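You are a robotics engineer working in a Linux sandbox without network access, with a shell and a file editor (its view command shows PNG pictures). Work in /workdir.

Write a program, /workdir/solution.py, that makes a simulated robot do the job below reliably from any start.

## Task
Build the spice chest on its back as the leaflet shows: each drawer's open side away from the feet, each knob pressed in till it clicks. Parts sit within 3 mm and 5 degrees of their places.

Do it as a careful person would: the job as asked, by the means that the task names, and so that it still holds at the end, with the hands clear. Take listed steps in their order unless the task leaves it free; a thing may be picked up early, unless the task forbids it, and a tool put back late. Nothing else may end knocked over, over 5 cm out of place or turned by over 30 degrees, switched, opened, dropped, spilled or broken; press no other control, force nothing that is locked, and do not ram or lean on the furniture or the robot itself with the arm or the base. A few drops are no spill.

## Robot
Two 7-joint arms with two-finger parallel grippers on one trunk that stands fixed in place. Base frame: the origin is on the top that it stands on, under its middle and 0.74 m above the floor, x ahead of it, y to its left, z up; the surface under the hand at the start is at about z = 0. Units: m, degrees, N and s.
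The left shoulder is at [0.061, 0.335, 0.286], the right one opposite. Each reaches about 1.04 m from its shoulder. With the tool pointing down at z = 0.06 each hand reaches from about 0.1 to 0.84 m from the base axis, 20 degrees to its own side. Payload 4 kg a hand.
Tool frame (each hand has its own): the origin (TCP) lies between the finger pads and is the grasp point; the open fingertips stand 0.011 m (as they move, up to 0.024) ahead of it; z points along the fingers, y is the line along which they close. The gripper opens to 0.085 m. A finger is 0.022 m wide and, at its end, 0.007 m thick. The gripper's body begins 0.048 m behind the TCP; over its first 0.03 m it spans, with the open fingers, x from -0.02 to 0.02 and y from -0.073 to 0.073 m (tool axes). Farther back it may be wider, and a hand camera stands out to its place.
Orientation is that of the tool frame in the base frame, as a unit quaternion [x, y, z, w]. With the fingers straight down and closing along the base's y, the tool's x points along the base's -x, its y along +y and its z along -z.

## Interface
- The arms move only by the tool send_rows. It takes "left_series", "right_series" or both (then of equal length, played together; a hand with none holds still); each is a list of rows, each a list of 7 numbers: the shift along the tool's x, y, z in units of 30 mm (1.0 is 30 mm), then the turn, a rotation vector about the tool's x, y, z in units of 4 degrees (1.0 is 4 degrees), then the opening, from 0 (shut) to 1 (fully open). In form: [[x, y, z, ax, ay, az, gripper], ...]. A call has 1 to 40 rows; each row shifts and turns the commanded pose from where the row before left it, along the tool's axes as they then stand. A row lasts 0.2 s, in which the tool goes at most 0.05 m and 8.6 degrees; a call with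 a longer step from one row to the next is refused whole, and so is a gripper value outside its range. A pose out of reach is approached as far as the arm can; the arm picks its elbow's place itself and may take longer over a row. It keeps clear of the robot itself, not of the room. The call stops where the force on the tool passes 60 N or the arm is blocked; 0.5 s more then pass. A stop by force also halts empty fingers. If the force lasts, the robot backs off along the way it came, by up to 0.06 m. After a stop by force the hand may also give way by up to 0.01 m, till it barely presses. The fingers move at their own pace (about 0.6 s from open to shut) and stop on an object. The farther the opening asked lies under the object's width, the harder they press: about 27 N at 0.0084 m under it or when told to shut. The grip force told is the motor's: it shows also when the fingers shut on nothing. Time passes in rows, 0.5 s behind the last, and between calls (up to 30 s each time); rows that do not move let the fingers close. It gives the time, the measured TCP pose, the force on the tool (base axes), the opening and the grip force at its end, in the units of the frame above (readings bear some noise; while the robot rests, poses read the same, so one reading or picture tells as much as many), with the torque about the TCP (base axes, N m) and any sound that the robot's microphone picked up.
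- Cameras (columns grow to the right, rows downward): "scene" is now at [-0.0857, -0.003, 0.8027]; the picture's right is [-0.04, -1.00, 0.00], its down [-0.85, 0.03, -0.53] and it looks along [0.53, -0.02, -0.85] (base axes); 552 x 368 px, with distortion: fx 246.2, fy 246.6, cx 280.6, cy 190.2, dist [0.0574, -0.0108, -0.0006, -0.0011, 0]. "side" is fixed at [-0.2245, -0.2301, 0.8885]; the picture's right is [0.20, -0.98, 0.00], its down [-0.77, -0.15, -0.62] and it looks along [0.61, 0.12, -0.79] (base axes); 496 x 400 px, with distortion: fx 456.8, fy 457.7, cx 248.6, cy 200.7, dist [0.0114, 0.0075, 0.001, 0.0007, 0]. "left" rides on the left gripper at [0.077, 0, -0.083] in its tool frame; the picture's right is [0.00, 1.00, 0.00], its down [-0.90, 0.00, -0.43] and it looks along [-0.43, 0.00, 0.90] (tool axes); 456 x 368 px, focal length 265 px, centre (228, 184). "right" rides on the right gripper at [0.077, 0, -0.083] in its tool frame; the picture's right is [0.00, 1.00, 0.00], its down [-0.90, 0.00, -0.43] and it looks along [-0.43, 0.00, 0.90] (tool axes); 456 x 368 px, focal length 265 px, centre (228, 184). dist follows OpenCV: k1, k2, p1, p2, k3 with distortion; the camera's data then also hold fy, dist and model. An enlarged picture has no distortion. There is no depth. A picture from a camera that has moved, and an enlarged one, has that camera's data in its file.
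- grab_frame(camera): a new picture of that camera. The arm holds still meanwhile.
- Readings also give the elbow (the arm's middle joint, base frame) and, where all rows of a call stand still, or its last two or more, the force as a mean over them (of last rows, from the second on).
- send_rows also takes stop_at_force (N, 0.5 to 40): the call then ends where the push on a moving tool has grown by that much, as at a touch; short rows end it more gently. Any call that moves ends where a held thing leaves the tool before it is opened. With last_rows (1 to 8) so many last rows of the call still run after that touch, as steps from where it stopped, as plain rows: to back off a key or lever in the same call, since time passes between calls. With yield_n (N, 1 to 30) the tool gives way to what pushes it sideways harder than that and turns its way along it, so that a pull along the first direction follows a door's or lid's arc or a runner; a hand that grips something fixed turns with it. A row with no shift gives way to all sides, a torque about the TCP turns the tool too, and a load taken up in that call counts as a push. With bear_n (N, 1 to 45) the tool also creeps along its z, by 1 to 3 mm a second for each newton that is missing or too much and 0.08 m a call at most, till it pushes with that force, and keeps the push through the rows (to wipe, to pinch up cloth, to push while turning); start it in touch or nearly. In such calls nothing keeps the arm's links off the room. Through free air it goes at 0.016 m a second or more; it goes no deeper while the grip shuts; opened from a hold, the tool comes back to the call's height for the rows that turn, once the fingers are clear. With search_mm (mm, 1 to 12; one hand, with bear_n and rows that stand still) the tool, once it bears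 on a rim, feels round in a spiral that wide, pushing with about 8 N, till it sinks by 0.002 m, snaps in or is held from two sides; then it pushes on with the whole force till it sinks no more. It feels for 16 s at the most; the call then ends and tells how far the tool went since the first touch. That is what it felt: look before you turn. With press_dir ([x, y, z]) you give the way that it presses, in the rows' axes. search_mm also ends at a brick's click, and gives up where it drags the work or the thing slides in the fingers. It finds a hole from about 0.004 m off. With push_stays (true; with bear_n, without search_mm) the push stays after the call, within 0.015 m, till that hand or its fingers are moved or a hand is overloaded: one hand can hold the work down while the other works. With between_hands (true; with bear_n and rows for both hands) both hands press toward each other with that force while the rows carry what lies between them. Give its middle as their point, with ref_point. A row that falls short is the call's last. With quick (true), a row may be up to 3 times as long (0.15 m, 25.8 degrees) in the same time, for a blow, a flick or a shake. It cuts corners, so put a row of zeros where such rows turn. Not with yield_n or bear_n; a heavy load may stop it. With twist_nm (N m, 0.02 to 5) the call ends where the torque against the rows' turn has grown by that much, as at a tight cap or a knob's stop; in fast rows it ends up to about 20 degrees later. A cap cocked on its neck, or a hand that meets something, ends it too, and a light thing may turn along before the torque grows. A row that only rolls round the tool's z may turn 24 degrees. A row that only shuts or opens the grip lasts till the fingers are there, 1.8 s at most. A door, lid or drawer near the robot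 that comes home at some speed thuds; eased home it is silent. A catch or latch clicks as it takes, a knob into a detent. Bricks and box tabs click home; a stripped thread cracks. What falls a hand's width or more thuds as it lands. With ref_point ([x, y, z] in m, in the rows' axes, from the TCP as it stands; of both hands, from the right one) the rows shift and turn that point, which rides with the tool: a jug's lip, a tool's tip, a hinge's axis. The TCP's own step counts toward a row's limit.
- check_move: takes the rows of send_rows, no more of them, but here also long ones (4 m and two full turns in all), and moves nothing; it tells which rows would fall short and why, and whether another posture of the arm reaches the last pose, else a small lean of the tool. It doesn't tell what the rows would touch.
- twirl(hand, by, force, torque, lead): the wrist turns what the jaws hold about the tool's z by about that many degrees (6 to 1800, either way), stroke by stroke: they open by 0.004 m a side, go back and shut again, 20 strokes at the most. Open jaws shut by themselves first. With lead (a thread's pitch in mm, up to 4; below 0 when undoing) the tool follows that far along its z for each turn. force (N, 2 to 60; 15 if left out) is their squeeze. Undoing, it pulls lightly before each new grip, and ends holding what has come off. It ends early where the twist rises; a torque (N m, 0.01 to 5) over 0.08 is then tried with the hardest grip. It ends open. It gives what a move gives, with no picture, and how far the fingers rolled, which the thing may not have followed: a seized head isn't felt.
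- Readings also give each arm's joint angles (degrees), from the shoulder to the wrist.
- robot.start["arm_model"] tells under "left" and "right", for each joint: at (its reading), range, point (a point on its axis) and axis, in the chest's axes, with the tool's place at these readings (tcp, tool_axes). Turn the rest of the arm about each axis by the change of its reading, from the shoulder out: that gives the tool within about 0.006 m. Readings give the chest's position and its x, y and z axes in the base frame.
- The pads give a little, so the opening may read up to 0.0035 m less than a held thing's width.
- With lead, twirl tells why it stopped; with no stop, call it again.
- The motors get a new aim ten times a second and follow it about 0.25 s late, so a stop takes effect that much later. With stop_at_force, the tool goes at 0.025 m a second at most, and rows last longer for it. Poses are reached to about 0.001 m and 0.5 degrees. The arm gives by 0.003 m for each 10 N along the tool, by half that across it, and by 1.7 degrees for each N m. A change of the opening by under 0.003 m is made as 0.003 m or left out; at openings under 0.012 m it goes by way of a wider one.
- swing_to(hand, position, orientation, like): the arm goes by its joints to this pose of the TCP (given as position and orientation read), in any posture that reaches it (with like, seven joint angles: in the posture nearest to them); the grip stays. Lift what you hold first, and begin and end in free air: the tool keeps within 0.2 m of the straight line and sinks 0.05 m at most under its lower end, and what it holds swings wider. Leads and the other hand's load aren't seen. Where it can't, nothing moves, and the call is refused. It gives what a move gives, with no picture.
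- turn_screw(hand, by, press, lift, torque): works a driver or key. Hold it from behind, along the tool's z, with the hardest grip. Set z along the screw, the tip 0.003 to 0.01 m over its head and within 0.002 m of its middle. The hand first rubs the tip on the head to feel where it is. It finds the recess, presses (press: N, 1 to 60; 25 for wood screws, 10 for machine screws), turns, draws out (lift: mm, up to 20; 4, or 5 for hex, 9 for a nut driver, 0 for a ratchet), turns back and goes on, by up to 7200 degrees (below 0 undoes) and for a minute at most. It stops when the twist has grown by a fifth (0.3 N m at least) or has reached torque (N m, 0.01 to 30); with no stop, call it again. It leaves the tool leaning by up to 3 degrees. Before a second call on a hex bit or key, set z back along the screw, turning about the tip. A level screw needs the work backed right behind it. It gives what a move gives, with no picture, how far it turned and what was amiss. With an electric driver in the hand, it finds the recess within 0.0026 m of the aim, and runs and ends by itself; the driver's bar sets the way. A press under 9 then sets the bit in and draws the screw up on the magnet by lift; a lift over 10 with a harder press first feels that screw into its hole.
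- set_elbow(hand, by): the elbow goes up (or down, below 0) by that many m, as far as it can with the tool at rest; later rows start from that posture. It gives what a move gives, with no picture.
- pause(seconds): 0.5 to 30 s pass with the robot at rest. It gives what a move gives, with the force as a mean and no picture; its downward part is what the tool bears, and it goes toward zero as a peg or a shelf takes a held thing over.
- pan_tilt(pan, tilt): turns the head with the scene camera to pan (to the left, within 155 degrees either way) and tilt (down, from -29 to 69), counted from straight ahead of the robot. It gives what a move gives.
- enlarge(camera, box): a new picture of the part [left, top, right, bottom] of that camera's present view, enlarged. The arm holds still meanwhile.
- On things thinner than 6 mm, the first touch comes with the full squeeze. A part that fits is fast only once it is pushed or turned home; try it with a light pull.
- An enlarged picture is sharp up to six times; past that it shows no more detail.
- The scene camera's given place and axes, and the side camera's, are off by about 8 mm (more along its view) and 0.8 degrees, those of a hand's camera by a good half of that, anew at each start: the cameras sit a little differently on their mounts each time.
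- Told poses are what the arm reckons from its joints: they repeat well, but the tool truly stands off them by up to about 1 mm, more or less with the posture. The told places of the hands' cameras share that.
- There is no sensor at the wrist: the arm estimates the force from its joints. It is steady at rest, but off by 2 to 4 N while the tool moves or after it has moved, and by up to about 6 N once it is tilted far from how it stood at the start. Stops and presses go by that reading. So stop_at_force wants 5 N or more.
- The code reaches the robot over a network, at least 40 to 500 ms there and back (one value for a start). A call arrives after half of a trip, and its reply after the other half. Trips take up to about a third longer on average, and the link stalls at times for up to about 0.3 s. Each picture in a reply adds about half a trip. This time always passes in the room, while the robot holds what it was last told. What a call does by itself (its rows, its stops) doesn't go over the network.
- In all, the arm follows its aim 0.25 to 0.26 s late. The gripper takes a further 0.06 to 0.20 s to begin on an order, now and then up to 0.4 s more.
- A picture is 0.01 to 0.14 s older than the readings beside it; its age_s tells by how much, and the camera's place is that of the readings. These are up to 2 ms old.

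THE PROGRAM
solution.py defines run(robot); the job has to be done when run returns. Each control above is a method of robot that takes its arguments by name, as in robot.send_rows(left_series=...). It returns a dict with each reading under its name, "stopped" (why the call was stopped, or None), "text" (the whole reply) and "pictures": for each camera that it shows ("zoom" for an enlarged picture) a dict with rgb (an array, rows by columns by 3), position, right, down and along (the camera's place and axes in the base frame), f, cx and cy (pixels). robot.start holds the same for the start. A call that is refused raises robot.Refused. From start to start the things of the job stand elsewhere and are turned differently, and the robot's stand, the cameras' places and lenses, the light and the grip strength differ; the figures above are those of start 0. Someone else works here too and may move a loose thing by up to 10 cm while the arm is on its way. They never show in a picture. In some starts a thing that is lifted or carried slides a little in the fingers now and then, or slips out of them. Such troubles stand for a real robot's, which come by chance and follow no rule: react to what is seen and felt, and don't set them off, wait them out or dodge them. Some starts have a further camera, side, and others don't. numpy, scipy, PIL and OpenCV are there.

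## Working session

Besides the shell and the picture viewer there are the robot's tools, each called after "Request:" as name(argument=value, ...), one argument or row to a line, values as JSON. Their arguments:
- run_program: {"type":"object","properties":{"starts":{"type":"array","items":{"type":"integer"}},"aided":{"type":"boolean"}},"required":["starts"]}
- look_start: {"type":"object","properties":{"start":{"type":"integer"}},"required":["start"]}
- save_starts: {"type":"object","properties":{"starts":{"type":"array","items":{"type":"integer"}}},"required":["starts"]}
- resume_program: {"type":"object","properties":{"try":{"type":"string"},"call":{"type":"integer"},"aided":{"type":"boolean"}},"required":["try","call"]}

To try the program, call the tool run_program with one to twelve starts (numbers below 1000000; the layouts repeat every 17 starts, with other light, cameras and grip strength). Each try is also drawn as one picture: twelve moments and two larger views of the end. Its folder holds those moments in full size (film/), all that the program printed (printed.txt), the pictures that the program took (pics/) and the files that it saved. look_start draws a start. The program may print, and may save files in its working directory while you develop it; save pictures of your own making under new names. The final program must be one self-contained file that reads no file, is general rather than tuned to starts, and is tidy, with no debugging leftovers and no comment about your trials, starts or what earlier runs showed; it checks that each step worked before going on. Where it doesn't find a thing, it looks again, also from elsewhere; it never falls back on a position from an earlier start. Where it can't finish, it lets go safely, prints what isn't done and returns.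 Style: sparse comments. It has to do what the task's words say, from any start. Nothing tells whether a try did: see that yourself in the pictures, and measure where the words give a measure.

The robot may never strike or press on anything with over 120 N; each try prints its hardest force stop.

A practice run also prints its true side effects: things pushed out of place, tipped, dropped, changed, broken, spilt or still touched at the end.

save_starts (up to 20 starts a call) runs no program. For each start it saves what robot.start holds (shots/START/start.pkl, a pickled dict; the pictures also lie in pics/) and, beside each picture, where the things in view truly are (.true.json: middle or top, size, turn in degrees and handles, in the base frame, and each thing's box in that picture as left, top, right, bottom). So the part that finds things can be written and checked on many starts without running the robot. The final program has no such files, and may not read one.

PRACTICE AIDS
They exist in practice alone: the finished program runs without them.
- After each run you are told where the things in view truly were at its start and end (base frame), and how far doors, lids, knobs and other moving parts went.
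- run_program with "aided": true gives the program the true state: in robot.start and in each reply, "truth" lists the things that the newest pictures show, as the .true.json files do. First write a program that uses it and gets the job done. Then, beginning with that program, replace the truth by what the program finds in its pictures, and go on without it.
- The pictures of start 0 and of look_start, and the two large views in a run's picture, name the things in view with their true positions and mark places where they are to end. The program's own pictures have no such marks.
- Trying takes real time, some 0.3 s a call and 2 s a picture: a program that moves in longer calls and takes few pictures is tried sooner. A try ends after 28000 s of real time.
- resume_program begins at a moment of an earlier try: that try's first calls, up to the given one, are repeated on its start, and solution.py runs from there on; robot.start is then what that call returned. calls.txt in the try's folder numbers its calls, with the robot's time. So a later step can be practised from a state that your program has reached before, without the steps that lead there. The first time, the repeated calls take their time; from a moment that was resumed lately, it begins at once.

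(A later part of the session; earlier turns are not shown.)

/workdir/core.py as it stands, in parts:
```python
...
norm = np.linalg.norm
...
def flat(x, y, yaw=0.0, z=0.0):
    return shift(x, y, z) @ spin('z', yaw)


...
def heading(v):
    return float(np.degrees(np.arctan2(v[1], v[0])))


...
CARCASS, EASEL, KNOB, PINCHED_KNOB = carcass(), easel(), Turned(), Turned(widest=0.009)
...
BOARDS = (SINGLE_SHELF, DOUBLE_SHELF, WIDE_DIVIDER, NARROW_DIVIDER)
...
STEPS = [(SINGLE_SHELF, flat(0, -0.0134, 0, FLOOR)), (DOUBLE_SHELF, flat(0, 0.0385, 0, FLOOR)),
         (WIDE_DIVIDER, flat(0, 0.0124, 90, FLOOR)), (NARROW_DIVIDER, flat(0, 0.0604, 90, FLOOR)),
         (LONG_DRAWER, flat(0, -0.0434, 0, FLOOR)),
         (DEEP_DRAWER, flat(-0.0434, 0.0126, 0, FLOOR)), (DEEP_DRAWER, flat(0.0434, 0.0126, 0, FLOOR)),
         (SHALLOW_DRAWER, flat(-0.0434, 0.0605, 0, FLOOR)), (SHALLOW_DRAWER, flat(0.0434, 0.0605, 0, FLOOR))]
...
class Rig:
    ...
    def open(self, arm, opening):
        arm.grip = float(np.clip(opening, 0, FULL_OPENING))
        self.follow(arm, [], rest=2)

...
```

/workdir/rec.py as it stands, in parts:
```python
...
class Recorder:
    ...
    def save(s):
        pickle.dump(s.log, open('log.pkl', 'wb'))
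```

View /tmp/m.png

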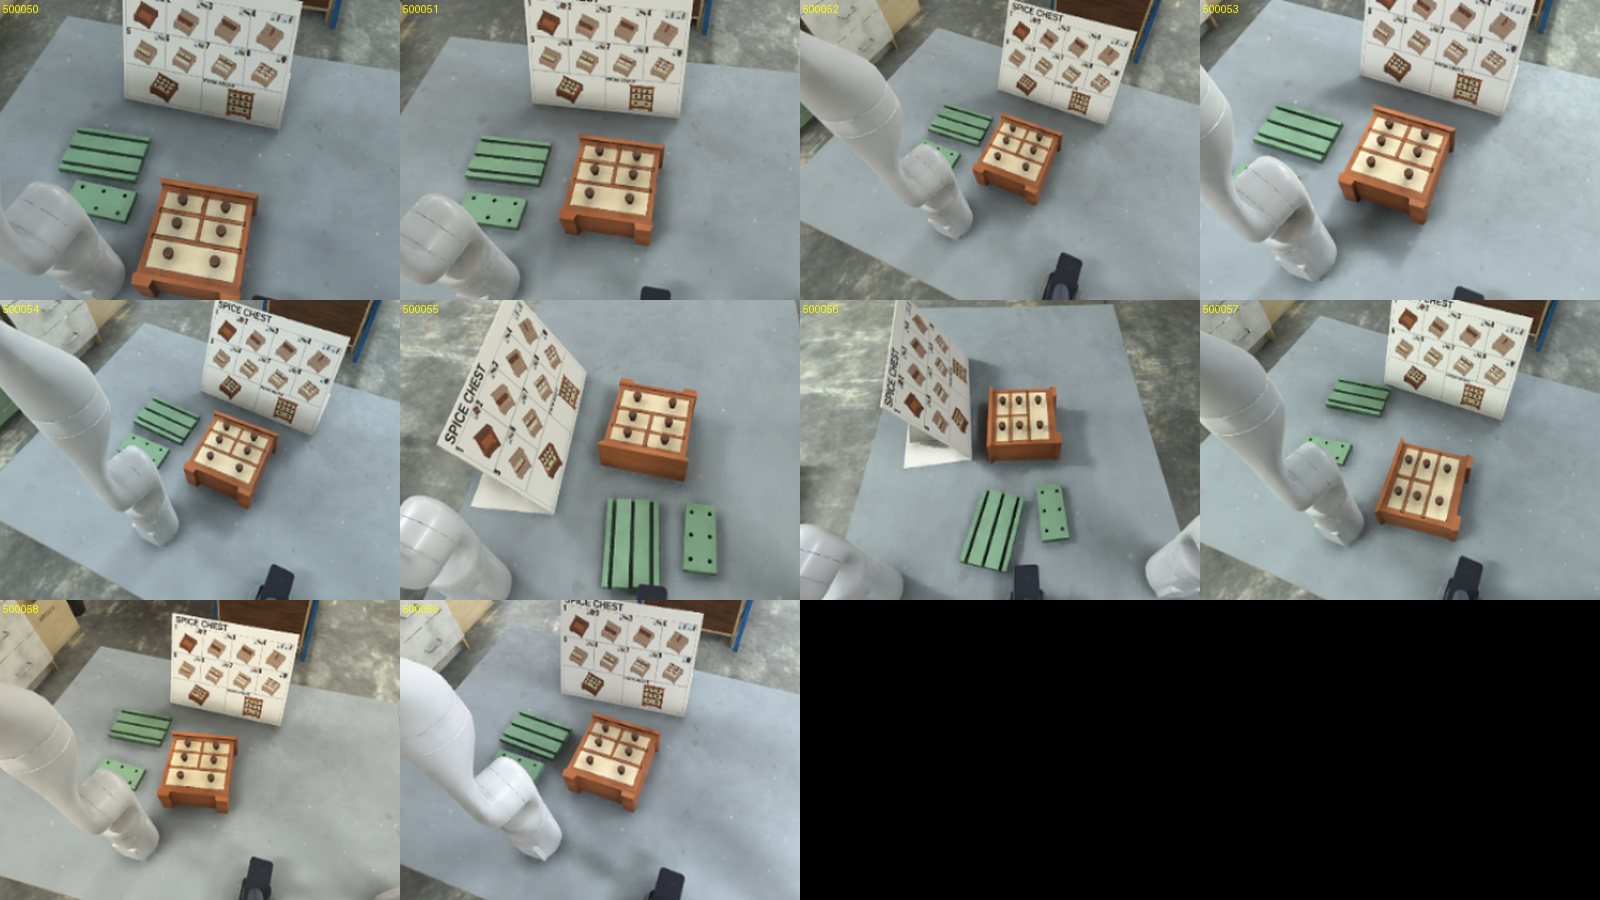

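Request:
run_program(
  starts=[500060,500061,500062,500063,500064,500065,500066],
)

```text
start 500060: the program ran to its end; ended at 1431 s after 648 calls; force stops 0; side effects: none; picture: runs/056_start500060/film.png
truly, at the start (base frame, m): spice chest carcass middle [0.275, 0.141, 0.047], turned 178.0 degrees; single groove shelf middle [0.393, 0.458, 0.046], turned -104.0 degrees; double groove shelf middle [0.434, 0.448, 0.046], turned -104.0 degrees; wide divider middle [0.363, 0.511, 0.046], turned -104.0 degrees; narrow divider middle [0.342, 0.424, 0.046], turned -104.0 degrees; long drawer box middle [0.116, -0.021, 0.04], turned -96.0 degrees; deep drawer box middle [0.367, -0.04, 0.04], turned 152.0 degrees; deep drawer box middle [0.45, -0.191, 0.04], turned 145.0 degrees; shallow drawer box middle [0.244, -0.17, 0.04], turned -93.0 degrees; shallow drawer box middle [0.428, 0.144, 0.04], turned -111.0 degrees; turned walnut knob middle [0.359, 0.625, 0.008], turned 62.0 degrees; turned walnut knob middle [0.1, 0.162, 0.008], turned 140.0 degrees; turned walnut knob middle [0.456, 0.307, 0.008], turned 177.0 degrees; turned walnut knob middle [0.135, 0.55, 0.008], turned 62.0 degrees; turned walnut knob middle [0.226, 0.597, 0.008], turned 114.0 degrees; turned walnut knob middle [0.129, 0.576, 0.008], turned -99.0 degrees
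truly, at the end (base frame, m): spice chest carcass middle [0.275, 0.141, 0.047], turned 178.0 degrees; single groove shelf middle [0.276, 0.154, 0.046], turned 178.0 degrees; double groove shelf middle [0.274, 0.102, 0.046], turned 178.0 degrees; wide divider middle [0.275, 0.128, 0.046], turned -92.0 degrees; narrow divider middle [0.274, 0.08, 0.046], turned -92.0 degrees; long drawer box middle [0.277, 0.184, 0.046], turned 178.0 degrees; deep drawer box middle [0.319, 0.127, 0.046], turned 178.0 degrees; deep drawer box middle [0.232, 0.129, 0.046], turned 178.0 degrees; shallow drawer box middle [0.23, 0.082, 0.046], turned 178.0 degrees; shallow drawer box middle [0.317, 0.08, 0.046], turned 178.0 degrees; turned walnut knob middle [0.232, 0.129, 0.093], turned -62.0 degrees; turned walnut knob middle [0.233, 0.186, 0.093], turned -3.0 degrees; turned walnut knob middle [0.32, 0.183, 0.093], turned -40.0 degrees; turned walnut knob middle [0.317, 0.08, 0.093], turned 44.0 degrees; turned walnut knob middle [0.319, 0.127, 0.093], turned -41.0 degrees; turned walnut knob middle [0.23, 0.082, 0.093], turned -77.0 degrees
Setback: the left hand did not get hold of a long drawer
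The spice chest is built.

start 500061: the program ran to its end; ended at 1514 s after 644 calls; force stops 0; side effects: none; picture: runs/056_start500061/film.png
truly, at the start (base frame, m): spice chest carcass middle [0.315, -0.019, 0.047], turned 9.0 degrees; single groove shelf middle [0.27, 0.228, 0.046], turned -87.0 degrees; double groove shelf middle [0.312, 0.23, 0.046], turned -87.0 degrees; wide divider middle [0.226, 0.271, 0.046], turned -87.0 degrees; narrow divider middle [0.23, 0.181, 0.046], turned -87.0 degrees; long drawer box middle [0.101, -0.001, 0.04], turned 86.0 degrees; deep drawer box middle [0.285, -0.277, 0.04], turned 51.0 degrees; deep drawer box middle [0.132, -0.158, 0.04], turned -125.0 degrees; shallow drawer box middle [-0.066, -0.137, 0.04], turned 62.0 degrees; shallow drawer box middle [0.468, -0.301, 0.04], turned 8.0 degrees; turned walnut knob middle [0.423, 0.186, 0.008], turned -84.0 degrees; turned walnut knob middle [0.093, 0.203, 0.008], turned -7.0 degrees; turned walnut knob middle [0.135, 0.339, 0.008], turned 38.0 degrees; turned walnut knob middle [0.385, 0.324, 0.008], turned 71.0 degrees; turned walnut knob middle [0.078, 0.144, 0.008], turned -73.0 degrees; turned walnut knob middle [0.368, 0.194, 0.008], turned -147.0 degrees
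truly, at the end (base frame, m): spice chest carcass middle [0.315, -0.02, 0.047], turned 9.0 degrees; single groove shelf middle [0.317, -0.033, 0.046], turned 9.0 degrees; double groove shelf middle [0.309, 0.018, 0.046], turned 9.0 degrees; wide divider middle [0.313, -0.007, 0.046], turned -81.0 degrees; narrow divider middle [0.306, 0.041, 0.046], turned 99.0 degrees; long drawer box middle [0.323, -0.062, 0.046], turned 9.0 degrees; deep drawer box middle [0.356, 0.0, 0.046], turned 9.0 degrees; deep drawer box middle [0.271, -0.014, 0.046], turned 9.0 degrees; shallow drawer box middle [0.263, 0.034, 0.046], turned 9.0 degrees; shallow drawer box middle [0.349, 0.047, 0.046], turned 9.0 degrees; turned walnut knob middle [0.366, -0.055, 0.093], turned 24.0 degrees; turned walnut knob middle [0.263, 0.034, 0.093], turned 39.0 degrees; turned walnut knob middle [0.349, 0.047, 0.093], turned -170.0 degrees; turned walnut knob middle [0.356, 0.0, 0.093], turned -67.0 degrees; turned walnut knob middle [0.271, -0.014, 0.093], turned -81.0 degrees; turned walnut knob middle [0.28, -0.069, 0.093], turned -81.0 degrees
Setback: the left arm finds no way
Setback: the left arm finds no way
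The spice chest is built.

start 500062: the program ran to its end; ended at 1323 s after 670 calls; force stops 0; side effects: none; picture: runs/056_start500062/film.png
truly, at the start (base frame, m): spice chest carcass middle [0.314, -0.033, 0.047], turned -96.0 degrees; single groove shelf middle [0.343, 0.199, 0.046], turned -80.0 degrees; double groove shelf middle [0.384, 0.207, 0.046], turned -80.0 degrees; wide divider middle [0.293, 0.237, 0.046], turned -80.0 degrees; narrow divider middle [0.309, 0.148, 0.046], turned -80.0 degrees; long drawer box middle [0.511, -0.359, 0.04], turned 116.0 degrees; deep drawer box middle [0.2, -0.193, 0.04], turned 14.0 degrees; deep drawer box middle [0.365, -0.196, 0.04], turned 11.0 degrees; shallow drawer box middle [0.39, -0.315, 0.04], turned -95.0 degrees; shallow drawer box middle [0.322, -0.405, 0.04], turned 98.0 degrees; turned walnut knob middle [0.133, 0.302, 0.008], turned 130.0 degrees; turned walnut knob middle [0.479, 0.132, 0.008], turned -10.0 degrees; turned walnut knob middle [0.104, 0.015, 0.008], turned 158.0 degrees; turned walnut knob middle [0.446, 0.163, 0.008], turned -177.0 degrees; turned walnut knob middle [0.149, 0.228, 0.008], turned 68.0 degrees; turned walnut knob middle [0.106, 0.193, 0.008], turned -154.0 degrees
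truly, at the end (base frame, m): spice chest carcass middle [0.312, -0.031, 0.047], turned -96.0 degrees; single groove shelf middle [0.298, -0.03, 0.046], turned -96.0 degrees; double groove shelf middle [0.35, -0.035, 0.046], turned -96.0 degrees; wide divider middle [0.324, -0.032, 0.046], turned -5.0 degrees; narrow divider middle [0.372, -0.037, 0.046], turned -5.0 degrees; long drawer box middle [0.269, -0.027, 0.046], turned -95.0 degrees; deep drawer box middle [0.32, -0.075, 0.046], turned -95.0 degrees; deep drawer box middle [0.329, 0.012, 0.046], turned -96.0 degrees; shallow drawer box middle [0.376, 0.007, 0.046], turned -95.0 degrees; shallow drawer box middle [0.368, -0.08, 0.046], turned -95.0 degrees; turned walnut knob middle [0.368, -0.08, 0.093], turned -50.0 degrees; turned walnut knob middle [0.329, 0.012, 0.093], turned 38.0 degrees; turned walnut knob middle [0.273, 0.016, 0.093], turned 40.0 degrees; turned walnut knob middle [0.265, -0.07, 0.093], turned -80.0 degrees; turned walnut knob middle [0.376, 0.007, 0.093], turned -67.0 degrees; turned walnut knob middle [0.32, -0.075, 0.093], turned 54.0 degrees
The spice chest is built.

start 500063: the program ran to its end; ended at 1200 s after 583 calls; force stops 0; side effects: none; picture: runs/056_start500063/film.png
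truly, at the start (base frame, m): spice chest carcass middle [0.296, -0.07, 0.047], turned -90.0 degrees; single groove shelf middle [0.329, 0.237, 0.046], turned -85.0 degrees; double groove shelf middle [0.371, 0.24, 0.046], turned -85.0 degrees; wide divider middle [0.283, 0.278, 0.046], turned -85.0 degrees; narrow divider middle [0.291, 0.188, 0.046], turned -85.0 degrees; long drawer box middle [0.058, -0.167, 0.04], turned -138.0 degrees; deep drawer box middle [0.28, -0.252, 0.04], turned -86.0 degrees; deep drawer box middle [0.44, -0.365, 0.04], turned -32.0 degrees; shallow drawer box middle [0.451, 0.017, 0.04], turned 107.0 degrees; shallow drawer box middle [0.465, -0.103, 0.04], turned -92.0 degrees; turned walnut knob middle [0.421, 0.106, 0.008], turned -130.0 degrees; turned walnut knob middle [0.427, 0.242, 0.008], turned -152.0 degrees; turned walnut knob middle [0.227, 0.31, 0.008], turned 53.0 degrees; turned walnut knob middle [0.187, 0.298, 0.008], turned -143.0 degrees; turned walnut knob middle [0.085, -0.018, 0.008], turned -135.0 degrees; turned walnut knob middle [0.158, 0.003, 0.008], turned 68.0 degrees
truly, at the end (base frame, m): spice chest carcass middle [0.295, -0.069, 0.047], turned -90.0 degrees; single groove shelf middle [0.282, -0.069, 0.046], turned -90.0 degrees; double groove shelf middle [0.334, -0.069, 0.046], turned -90.0 degrees; wide divider middle [0.308, -0.069, 0.046], turned 0.0 degrees; narrow divider middle [0.356, -0.069, 0.046], turned 0.0 degrees; long drawer box middle [0.252, -0.069, 0.046], turned -90.0 degrees; deep drawer box middle [0.308, -0.025, 0.046], turned -90.0 degrees; deep drawer box middle [0.308, -0.112, 0.046], turned -90.0 degrees; shallow drawer box middle [0.356, -0.026, 0.046], turned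 -90.0 degrees; shallow drawer box middle [0.356, -0.112, 0.046], turned -90.0 degrees; turned walnut knob middle [0.308, -0.025, 0.093], turned 29.0 degrees; turned walnut knob middle [0.308, -0.112, 0.093], turned -90.0 degrees; turned walnut knob middle [0.356, -0.026, 0.093], turned -60.0 degrees; turned walnut knob middle [0.356, -0.112, 0.093], turned -105.0 degrees; turned walnut knob middle [0.252, -0.112, 0.093], turned 42.0 degrees; turned walnut knob middle [0.252, -0.025, 0.093], turned 45.0 degrees
The spice chest is built.

start 500064: the program ran to its end; ended at 1847 s after 785 calls; force stops 0; side effects: none; picture: runs/056_start500064/film.png
truly, at the start (base frame, m): spice chest carcass middle [0.564, -0.091, 0.047], turned 93.0 degrees; single groove shelf middle [0.258, -0.028, 0.046], turned -1.0 degrees; double groove shelf middle [0.259, 0.014, 0.046], turned -1.0 degrees; wide divider middle [0.212, -0.069, 0.046], turned -1.0 degrees; narrow divider middle [0.302, -0.07, 0.046], turned -1.0 degrees; long drawer box middle [0.754, -0.159, 0.04], turned -94.0 degrees; deep drawer box middle [0.409, 0.097, 0.04], turned 177.0 degrees; deep drawer box middle [0.896, -0.094, 0.04], turned -35.0 degrees; shallow drawer box middle [0.747, 0.004, 0.04], turned 132.0 degrees; shallow drawer box middle [0.889, 0.082, 0.04], turned 102.0 degrees; turned walnut knob middle [0.36, -0.146, 0.008], turned -149.0 degrees; turned walnut knob middle [0.386, -0.26, 0.008], turned -53.0 degrees; turned walnut knob middle [0.373, -0.196, 0.008], turned -30.0 degrees; turned walnut knob middle [0.406, -0.238, 0.008], turned 86.0 degrees; turned walnut knob middle [0.381, 0.046, 0.008], turned 95.0 degrees; turned walnut knob middle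 [0.607, -0.252, 0.008], turned 121.0 degrees
truly, at the end (base frame, m): spice chest carcass middle [0.565, -0.09, 0.047], turned 93.0 degrees; single groove shelf middle [0.578, -0.09, 0.046], turned 93.0 degrees; double groove shelf middle [0.527, -0.092, 0.046], turned 93.0 degrees; wide divider middle [0.552, -0.091, 0.046], turned 3.0 degrees; narrow divider middle [0.504, -0.094, 0.046], turned 3.0 degrees; long drawer box middle [0.608, -0.088, 0.046], turned 93.0 degrees; deep drawer box middle [0.554, -0.135, 0.046], turned 93.0 degrees; deep drawer box middle [0.551, -0.047, 0.046], turned 93.0 degrees; shallow drawer box middle [0.506, -0.137, 0.046], turned 93.0 degrees; shallow drawer box middle [0.502, -0.051, 0.046], turned 93.0 degrees; turned walnut knob middle [0.551, -0.047, 0.093], turned 106.0 degrees; turned walnut knob middle [0.502, -0.051, 0.093], turned 18.0 degrees; turned walnut knob middle [0.506, -0.137, 0.093], turned -162.0 degrees; turned walnut knob middle [0.554, -0.135, 0.093], turned -122.0 degrees; turned walnut knob middle [0.606, -0.045, 0.093], turned 50.0 degrees; turned walnut knob middle [0.611, -0.132, 0.093], turned -164.0 degrees
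Setback: a narrow divider slipped out of the left hand
Setback: a deep drawer is not where it was
Setback: the left arm fell short
The spice chest is built.

start 500065: the program ran to its end; ended at 1413 s after 700 calls; force stops 0; side effects: none; picture: runs/056_start500065/film.png
truly, at the start (base frame, m): spice chest carcass middle [0.293, 0.261, 0.047], turned -4.0 degrees; single groove shelf middle [0.348, 0.53, 0.046], turned -94.0 degrees; double groove shelf middle [0.39, 0.526, 0.046], turned -94.0 degrees; wide divider middle [0.31, 0.578, 0.046], turned -94.0 degrees; narrow divider middle [0.303, 0.488, 0.046], turned -94.0 degrees; long drawer box middle [0.214, -0.136, 0.04], turned 146.0 degrees; deep drawer box middle [0.103, 0.144, 0.04], turned -35.0 degrees; deep drawer box middle [0.24, 0.082, 0.04], turned 174.0 degrees; shallow drawer box middle [0.353, 0.013, 0.04], turned 10.0 degrees; shallow drawer box middle [0.575, -0.085, 0.04], turned 164.0 degrees; turned walnut knob middle [0.131, 0.454, 0.008], turned -70.0 degrees; turned walnut knob middle [0.426, 0.332, 0.008], turned 138.0 degrees; turned walnut knob middle [0.086, 0.211, 0.008], turned -175.0 degrees; turned walnut knob middle [0.458, 0.519, 0.008], turned 22.0 degrees; turned walnut knob middle [0.19, 0.576, 0.008], turned 141.0 degrees; turned walnut knob middle [0.133, 0.281, 0.008], turned 92.0 degrees
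truly, at the end (base frame, m): spice chest carcass middle [0.292, 0.261, 0.047], turned -4.0 degrees; single groove shelf middle [0.291, 0.248, 0.046], turned -3.0 degrees; double groove shelf middle [0.294, 0.3, 0.046], turned -4.0 degrees; wide divider middle [0.293, 0.273, 0.046], turned -94.0 degrees; narrow divider middle [0.296, 0.321, 0.046], turned 86.0 degrees; long drawer box middle [0.29, 0.218, 0.046], turned -3.0 degrees; deep drawer box middle [0.337, 0.271, 0.046], turned -4.0 degrees; deep drawer box middle [0.25, 0.277, 0.046], turned -4.0 degrees; shallow drawer box middle [0.253, 0.324, 0.046], turned -4.0 degrees; shallow drawer box middle [0.34, 0.319, 0.046], turned -4.0 degrees; turned walnut knob middle [0.337, 0.271, 0.093], turned -34.0 degrees; turned walnut knob middle [0.333, 0.216, 0.093], turned -34.0 degrees; turned walnut knob middle [0.25, 0.277, 0.093], turned -33.0 degrees; turned walnut knob middle [0.34, 0.319, 0.093], turned -63.0 degrees; turned walnut knob middle [0.253, 0.324, 0.093], turned 9.0 degrees; turned walnut knob middle [0.246, 0.221, 0.093], turned -19.0 degrees
The spice chest is built.

start 500066: the program ran to its end; ended at 1557 s after 699 calls; force stops 0; side effects: none; picture: runs/056_start500066/film.png
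truly, at the start (base frame, m): spice chest carcass middle [0.474, -0.12, 0.047], turned -90.0 degrees; single groove shelf middle [0.241, -0.026, 0.046], turned 3.0 degrees; double groove shelf middle [0.239, 0.016, 0.046], turned 3.0 degrees; wide divider middle [0.199, -0.07, 0.046], turned 3.0 degrees; narrow divider middle [0.289, -0.065, 0.046], turned 3.0 degrees; long drawer box middle [0.667, -0.269, 0.04], turned -107.0 degrees; deep drawer box middle [0.793, -0.153, 0.04], turned -63.0 degrees; deep drawer box middle [0.685, -0.101, 0.04], turned -31.0 degrees; shallow drawer box middle [0.72, 0.037, 0.04], turned 83.0 degrees; shallow drawer box middle [0.866, 0.053, 0.04], turned -104.0 degrees; turned walnut knob middle [0.281, -0.205, 0.008], turned -164.0 degrees; turned walnut knob middle [0.407, 0.079, 0.008], turned -161.0 degrees; turned walnut knob middle [0.558, 0.091, 0.008], turned -32.0 degrees; turned walnut knob middle [0.158, -0.16, 0.008], turned 26.0 degrees; turned walnut knob middle [0.204, -0.24, 0.008], turned -81.0 degrees; turned walnut knob middle [0.182, 0.08, 0.008], turned -1.0 degrees
truly, at the end (base frame, m): spice chest carcass middle [0.474, -0.12, 0.047], turned -90.0 degrees; single groove shelf middle [0.461, -0.12, 0.046], turned -90.0 degrees; double groove shelf middle [0.513, -0.12, 0.046], turned 90.0 degrees; wide divider middle [0.487, -0.12, 0.046], turned 180.0 degrees; narrow divider middle [0.535, -0.12, 0.046], turned 180.0 degrees; long drawer box middle [0.431, -0.12, 0.046], turned -90.0 degrees; deep drawer box middle [0.487, -0.164, 0.046], turned -90.0 degrees; deep drawer box middle [0.487, -0.076, 0.046], turned -90.0 degrees; shallow drawer box middle [0.536, -0.077, 0.046], turned -90.0 degrees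; shallow drawer box middle [0.535, -0.163, 0.046], turned -90.0 degrees; turned walnut knob middle [0.536, -0.077, 0.093], turned 15.0 degrees; turned walnut knob middle [0.431, -0.076, 0.093], turned -142.0 degrees; turned walnut knob middle [0.487, -0.076, 0.093], turned -121.0 degrees; turned walnut knob middle [0.535, -0.163, 0.093], turned -1.0 degrees; turned walnut knob middle [0.431, -0.163, 0.093], turned -151.0 degrees; turned walnut knob middle [0.487, -0.164, 0.093], turned 35.0 degrees
Setback: a deep drawer is not where it was
The spice chest is built.
```

```bash
cd /workdir && cat > t_tmp.py <<'E'
from core import *
# true end poses as reported (mm, degrees): carcass, nine boards and drawers, six knobs
R={50:"152 150 -87|139 149 -87|191 151 -87|165 150 -177|213 153 -177|109 148 -87|163 193 -87|167 106 -87|215 109 -88|211 196 -87|111 104|215 109|107 191|167 106|163 193|211 196",
51:"280 119 -90|266 119 -90|319 119 -90|293 119 0|340 119 -1|237 119 -90|292 162 -90|293 76 -90|340 75 -90|341 162 -90|292 162|237 162|340 75|236 75|293 76|341 162",
52:"281 234 -89|268 234 -89|319 235 -89|294 235 0|342 236 1|238 234 -89|293 278 -89|294 191 -90|341 279 -89|343 192 -89|238 278|239 191|343 192|293 278|341 279|294 191",
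53:"294 227 -90|280 227 -90|332 227 -90|306 227 -1|354 226 0|251 227 -90|307 270 -90|306 184 -91|354 270 -90|354 183 -90|354 183|306 184|251 271|354 270|307 270|251 184",
54:"296 230 -90|283 230 -90|335 230 -90|309 230 0|356 230 0|253 230 -90|309 273 -90|309 187 -90|357 273 -90|357 187 -90|309 187|357 187|357 273|253 186|253 273|309 273",
55:"444 36 84|457 34 84|406 39 84|432 36 -6|384 42 -6|487 31 84|427 -7 84|435 79 84|379 -1 84|389 85 84|483 -12|379 -1|427 -7|492 74|435 79|389 85",
56:"470 -4 0|470 -18 0|471 34 0|471 8 -90|470 56 -90|470 -48 0|514 8 0|428 8 0|426 56 0|514 56 0|428 8|514 -48|514 56|427 -48|514 8|426 56",
57:"207 160 7|208 146 7|203 198 7|205 172 -83|200 220 -83|213 117 7|249 177 7|162 167 7|157 215 7|243 225 7|243 225|169 112|256 122|157 215|162 167|249 177",
58:"275 230 -81|262 228 -81|313 236 -81|287 232 9|334 239 9|232 223 -81|281 275 -81|294 189 -81|328 282 -81|341 196 -81|294 189|328 282|239 180|341 196|281 275|226 266",
59:"296 230 -90|283 230 -90|335 230 -90|308 230 0|357 230 0|253 230 -90|309 273 -90|309 187 -90|357 273 -90|357 186 -90|357 273|309 273|253 273|253 186|309 187|357 186",
60:"275 141 178|276 154 178|274 102 178|275 128 -92|274 80 -92|277 184 178|319 127 178|232 129 178|230 82 178|317 80 178|232 129|233 186|320 183|317 80|319 127|230 82",
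61:"315 -20 9|317 -33 9|309 18 9|313 -7 -81|306 41 99|323 -62 9|356 0 9|271 -14 9|263 34 9|349 47 9|366 -55|263 34|349 47|356 0|271 -14|280 -69",
62:"312 -31 -96|298 -30 -96|350 -35 -96|324 -32 -5|372 -37 -5|269 -27 -95|320 -75 -95|329 12 -96|376 7 -95|368 -80 -95|368 -80|329 12|273 16|265 -70|376 7|320 -75",
63:"295 -69 -90|282 -69 -90|334 -69 -90|308 -69 0|356 -69 0|252 -69 -90|308 -25 -90|308 -112 -90|356 -26 -90|356 -112 -90|308 -25|308 -112|356 -26|356 -112|252 -112|252 -25",
64:"565 -90 93|578 -90 93|527 -92 93|552 -91 3|504 -94 3|608 -88 93|554 -135 93|551 -47 93|506 -137 93|502 -51 93|551 -47|502 -51|506 -137|554 -135|606 -45|611 -132",
65:"292 261 -4|291 248 -3|294 300 -4|293 273 -94|296 321 86|290 218 -3|337 271 -4|250 277 -4|253 324 -4|340 319 -4|337 271|333 216|250 277|340 319|253 324|246 221",
66:"474 -120 -90|461 -120 -90|513 -120 90|487 -120 180|535 -120 180|431 -120 -90|487 -164 -90|487 -76 -90|536 -77 -90|535 -163 -90|536 -77|431 -76|487 -76|535 -163|431 -163|487 -164"}
for n,r in R.items():
    rows=[[float(x) for x in p.split()] for p in r.split('|')]; C=flat(rows[0][0]/1e3,rows[0][1]/1e3,rows[0][2]); d=[];a=[]
    for (shape,_),row in zip(STEPS,rows[1:]):
        e,T=min(((norm((C@s)[:2,3]*1e3-row[:2]),C@s) for sh,s in STEPS if sh is shape),key=lambda x:x[0]); d.append(e)
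        if shape is not KNOB:
            m=180 if shape in BOARDS[1:] else 360; a.append(abs((row[2]-heading(T[:3,0])+m/2)%m-m/2))
    print(n,round(max(d),1),round(max(a),1),end='; ')
from PIL import Image, ImageDraw
import glob
W=Image.new('RGB',(4*400,2*300))
for i,f in enumerate(sorted(glob.glob('runs/056_start*/film'))):
    im=Image.open(sorted(glob.glob(f+'/*.png'))[-1]).convert('RGB'); w,h=im.size
    im=im.crop((int(w*.2),int(h*.2),int(w*.72),int(h*.8))).resize((400,300),Image.LANCZOS)
    ImageDraw.Draw(im).text((3,3),f[14:20],fill=(255,255,0)); W.paste(im,(i%4*400,i//4*300))
W.save('/tmp/m.png')
E
python3 t_tmp.py; echo; cmp solution.py final_055.py && cmp solution.py runs/056_start500066/solution.py && echo same; cat runs/05[56]_start*/printed.txt | sort | uniq -c
```

```text
50 1.3 1.0; 51 0.9 1.0; 52 1.9 1.0; 53 1.1 1.0; 54 0.8 0.0; 55 1.8 0.0; 56 1.5 0.0; 57 0.9 0.0; 58 0.8 0.0; 59 0.8 0.0; 60 1.3 0.0; 61 1.8 0.0; 62 1.4 1.0; 63 0.8 0.0; 64 1.2 0.0; 65 1.6 1.0; 66 1.6 0.0; 
same
      2 Setback: a deep drawer is not where it was
      1 Setback: a deep drawer slipped out of the right hand
      1 Setback: a knob slipped out of the left hand
      1 Setback: a knob slipped out of the right hand
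      1 Setback: a long drawer slipped out of the right hand
      1 Setback: a narrow divider slipped out of the left hand
      2 Setback: a shallow drawer slipped out of the left hand
      1 Setback: the left arm fell short
      2 Setback: the left arm finds no way
      1 Setback: the left hand did not get hold of a long drawer
     17 The spice chest is built.
```

View /tmp/m.png

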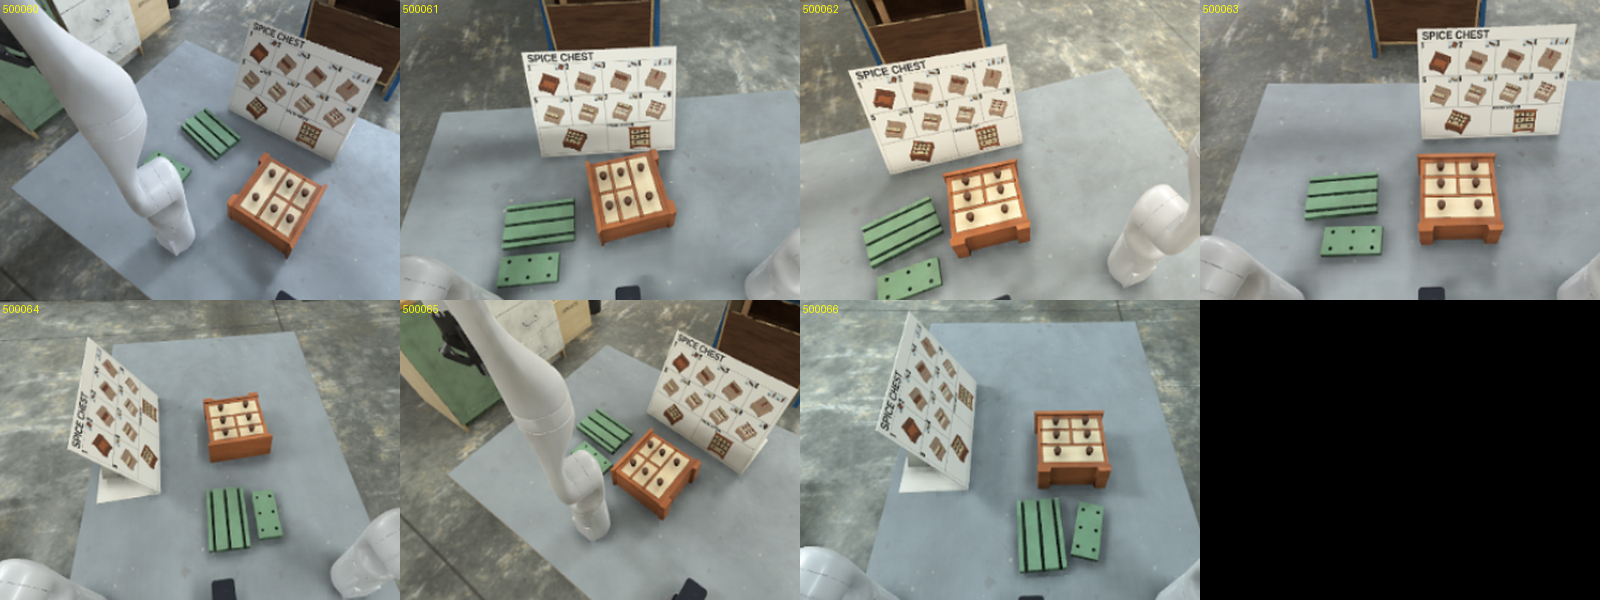

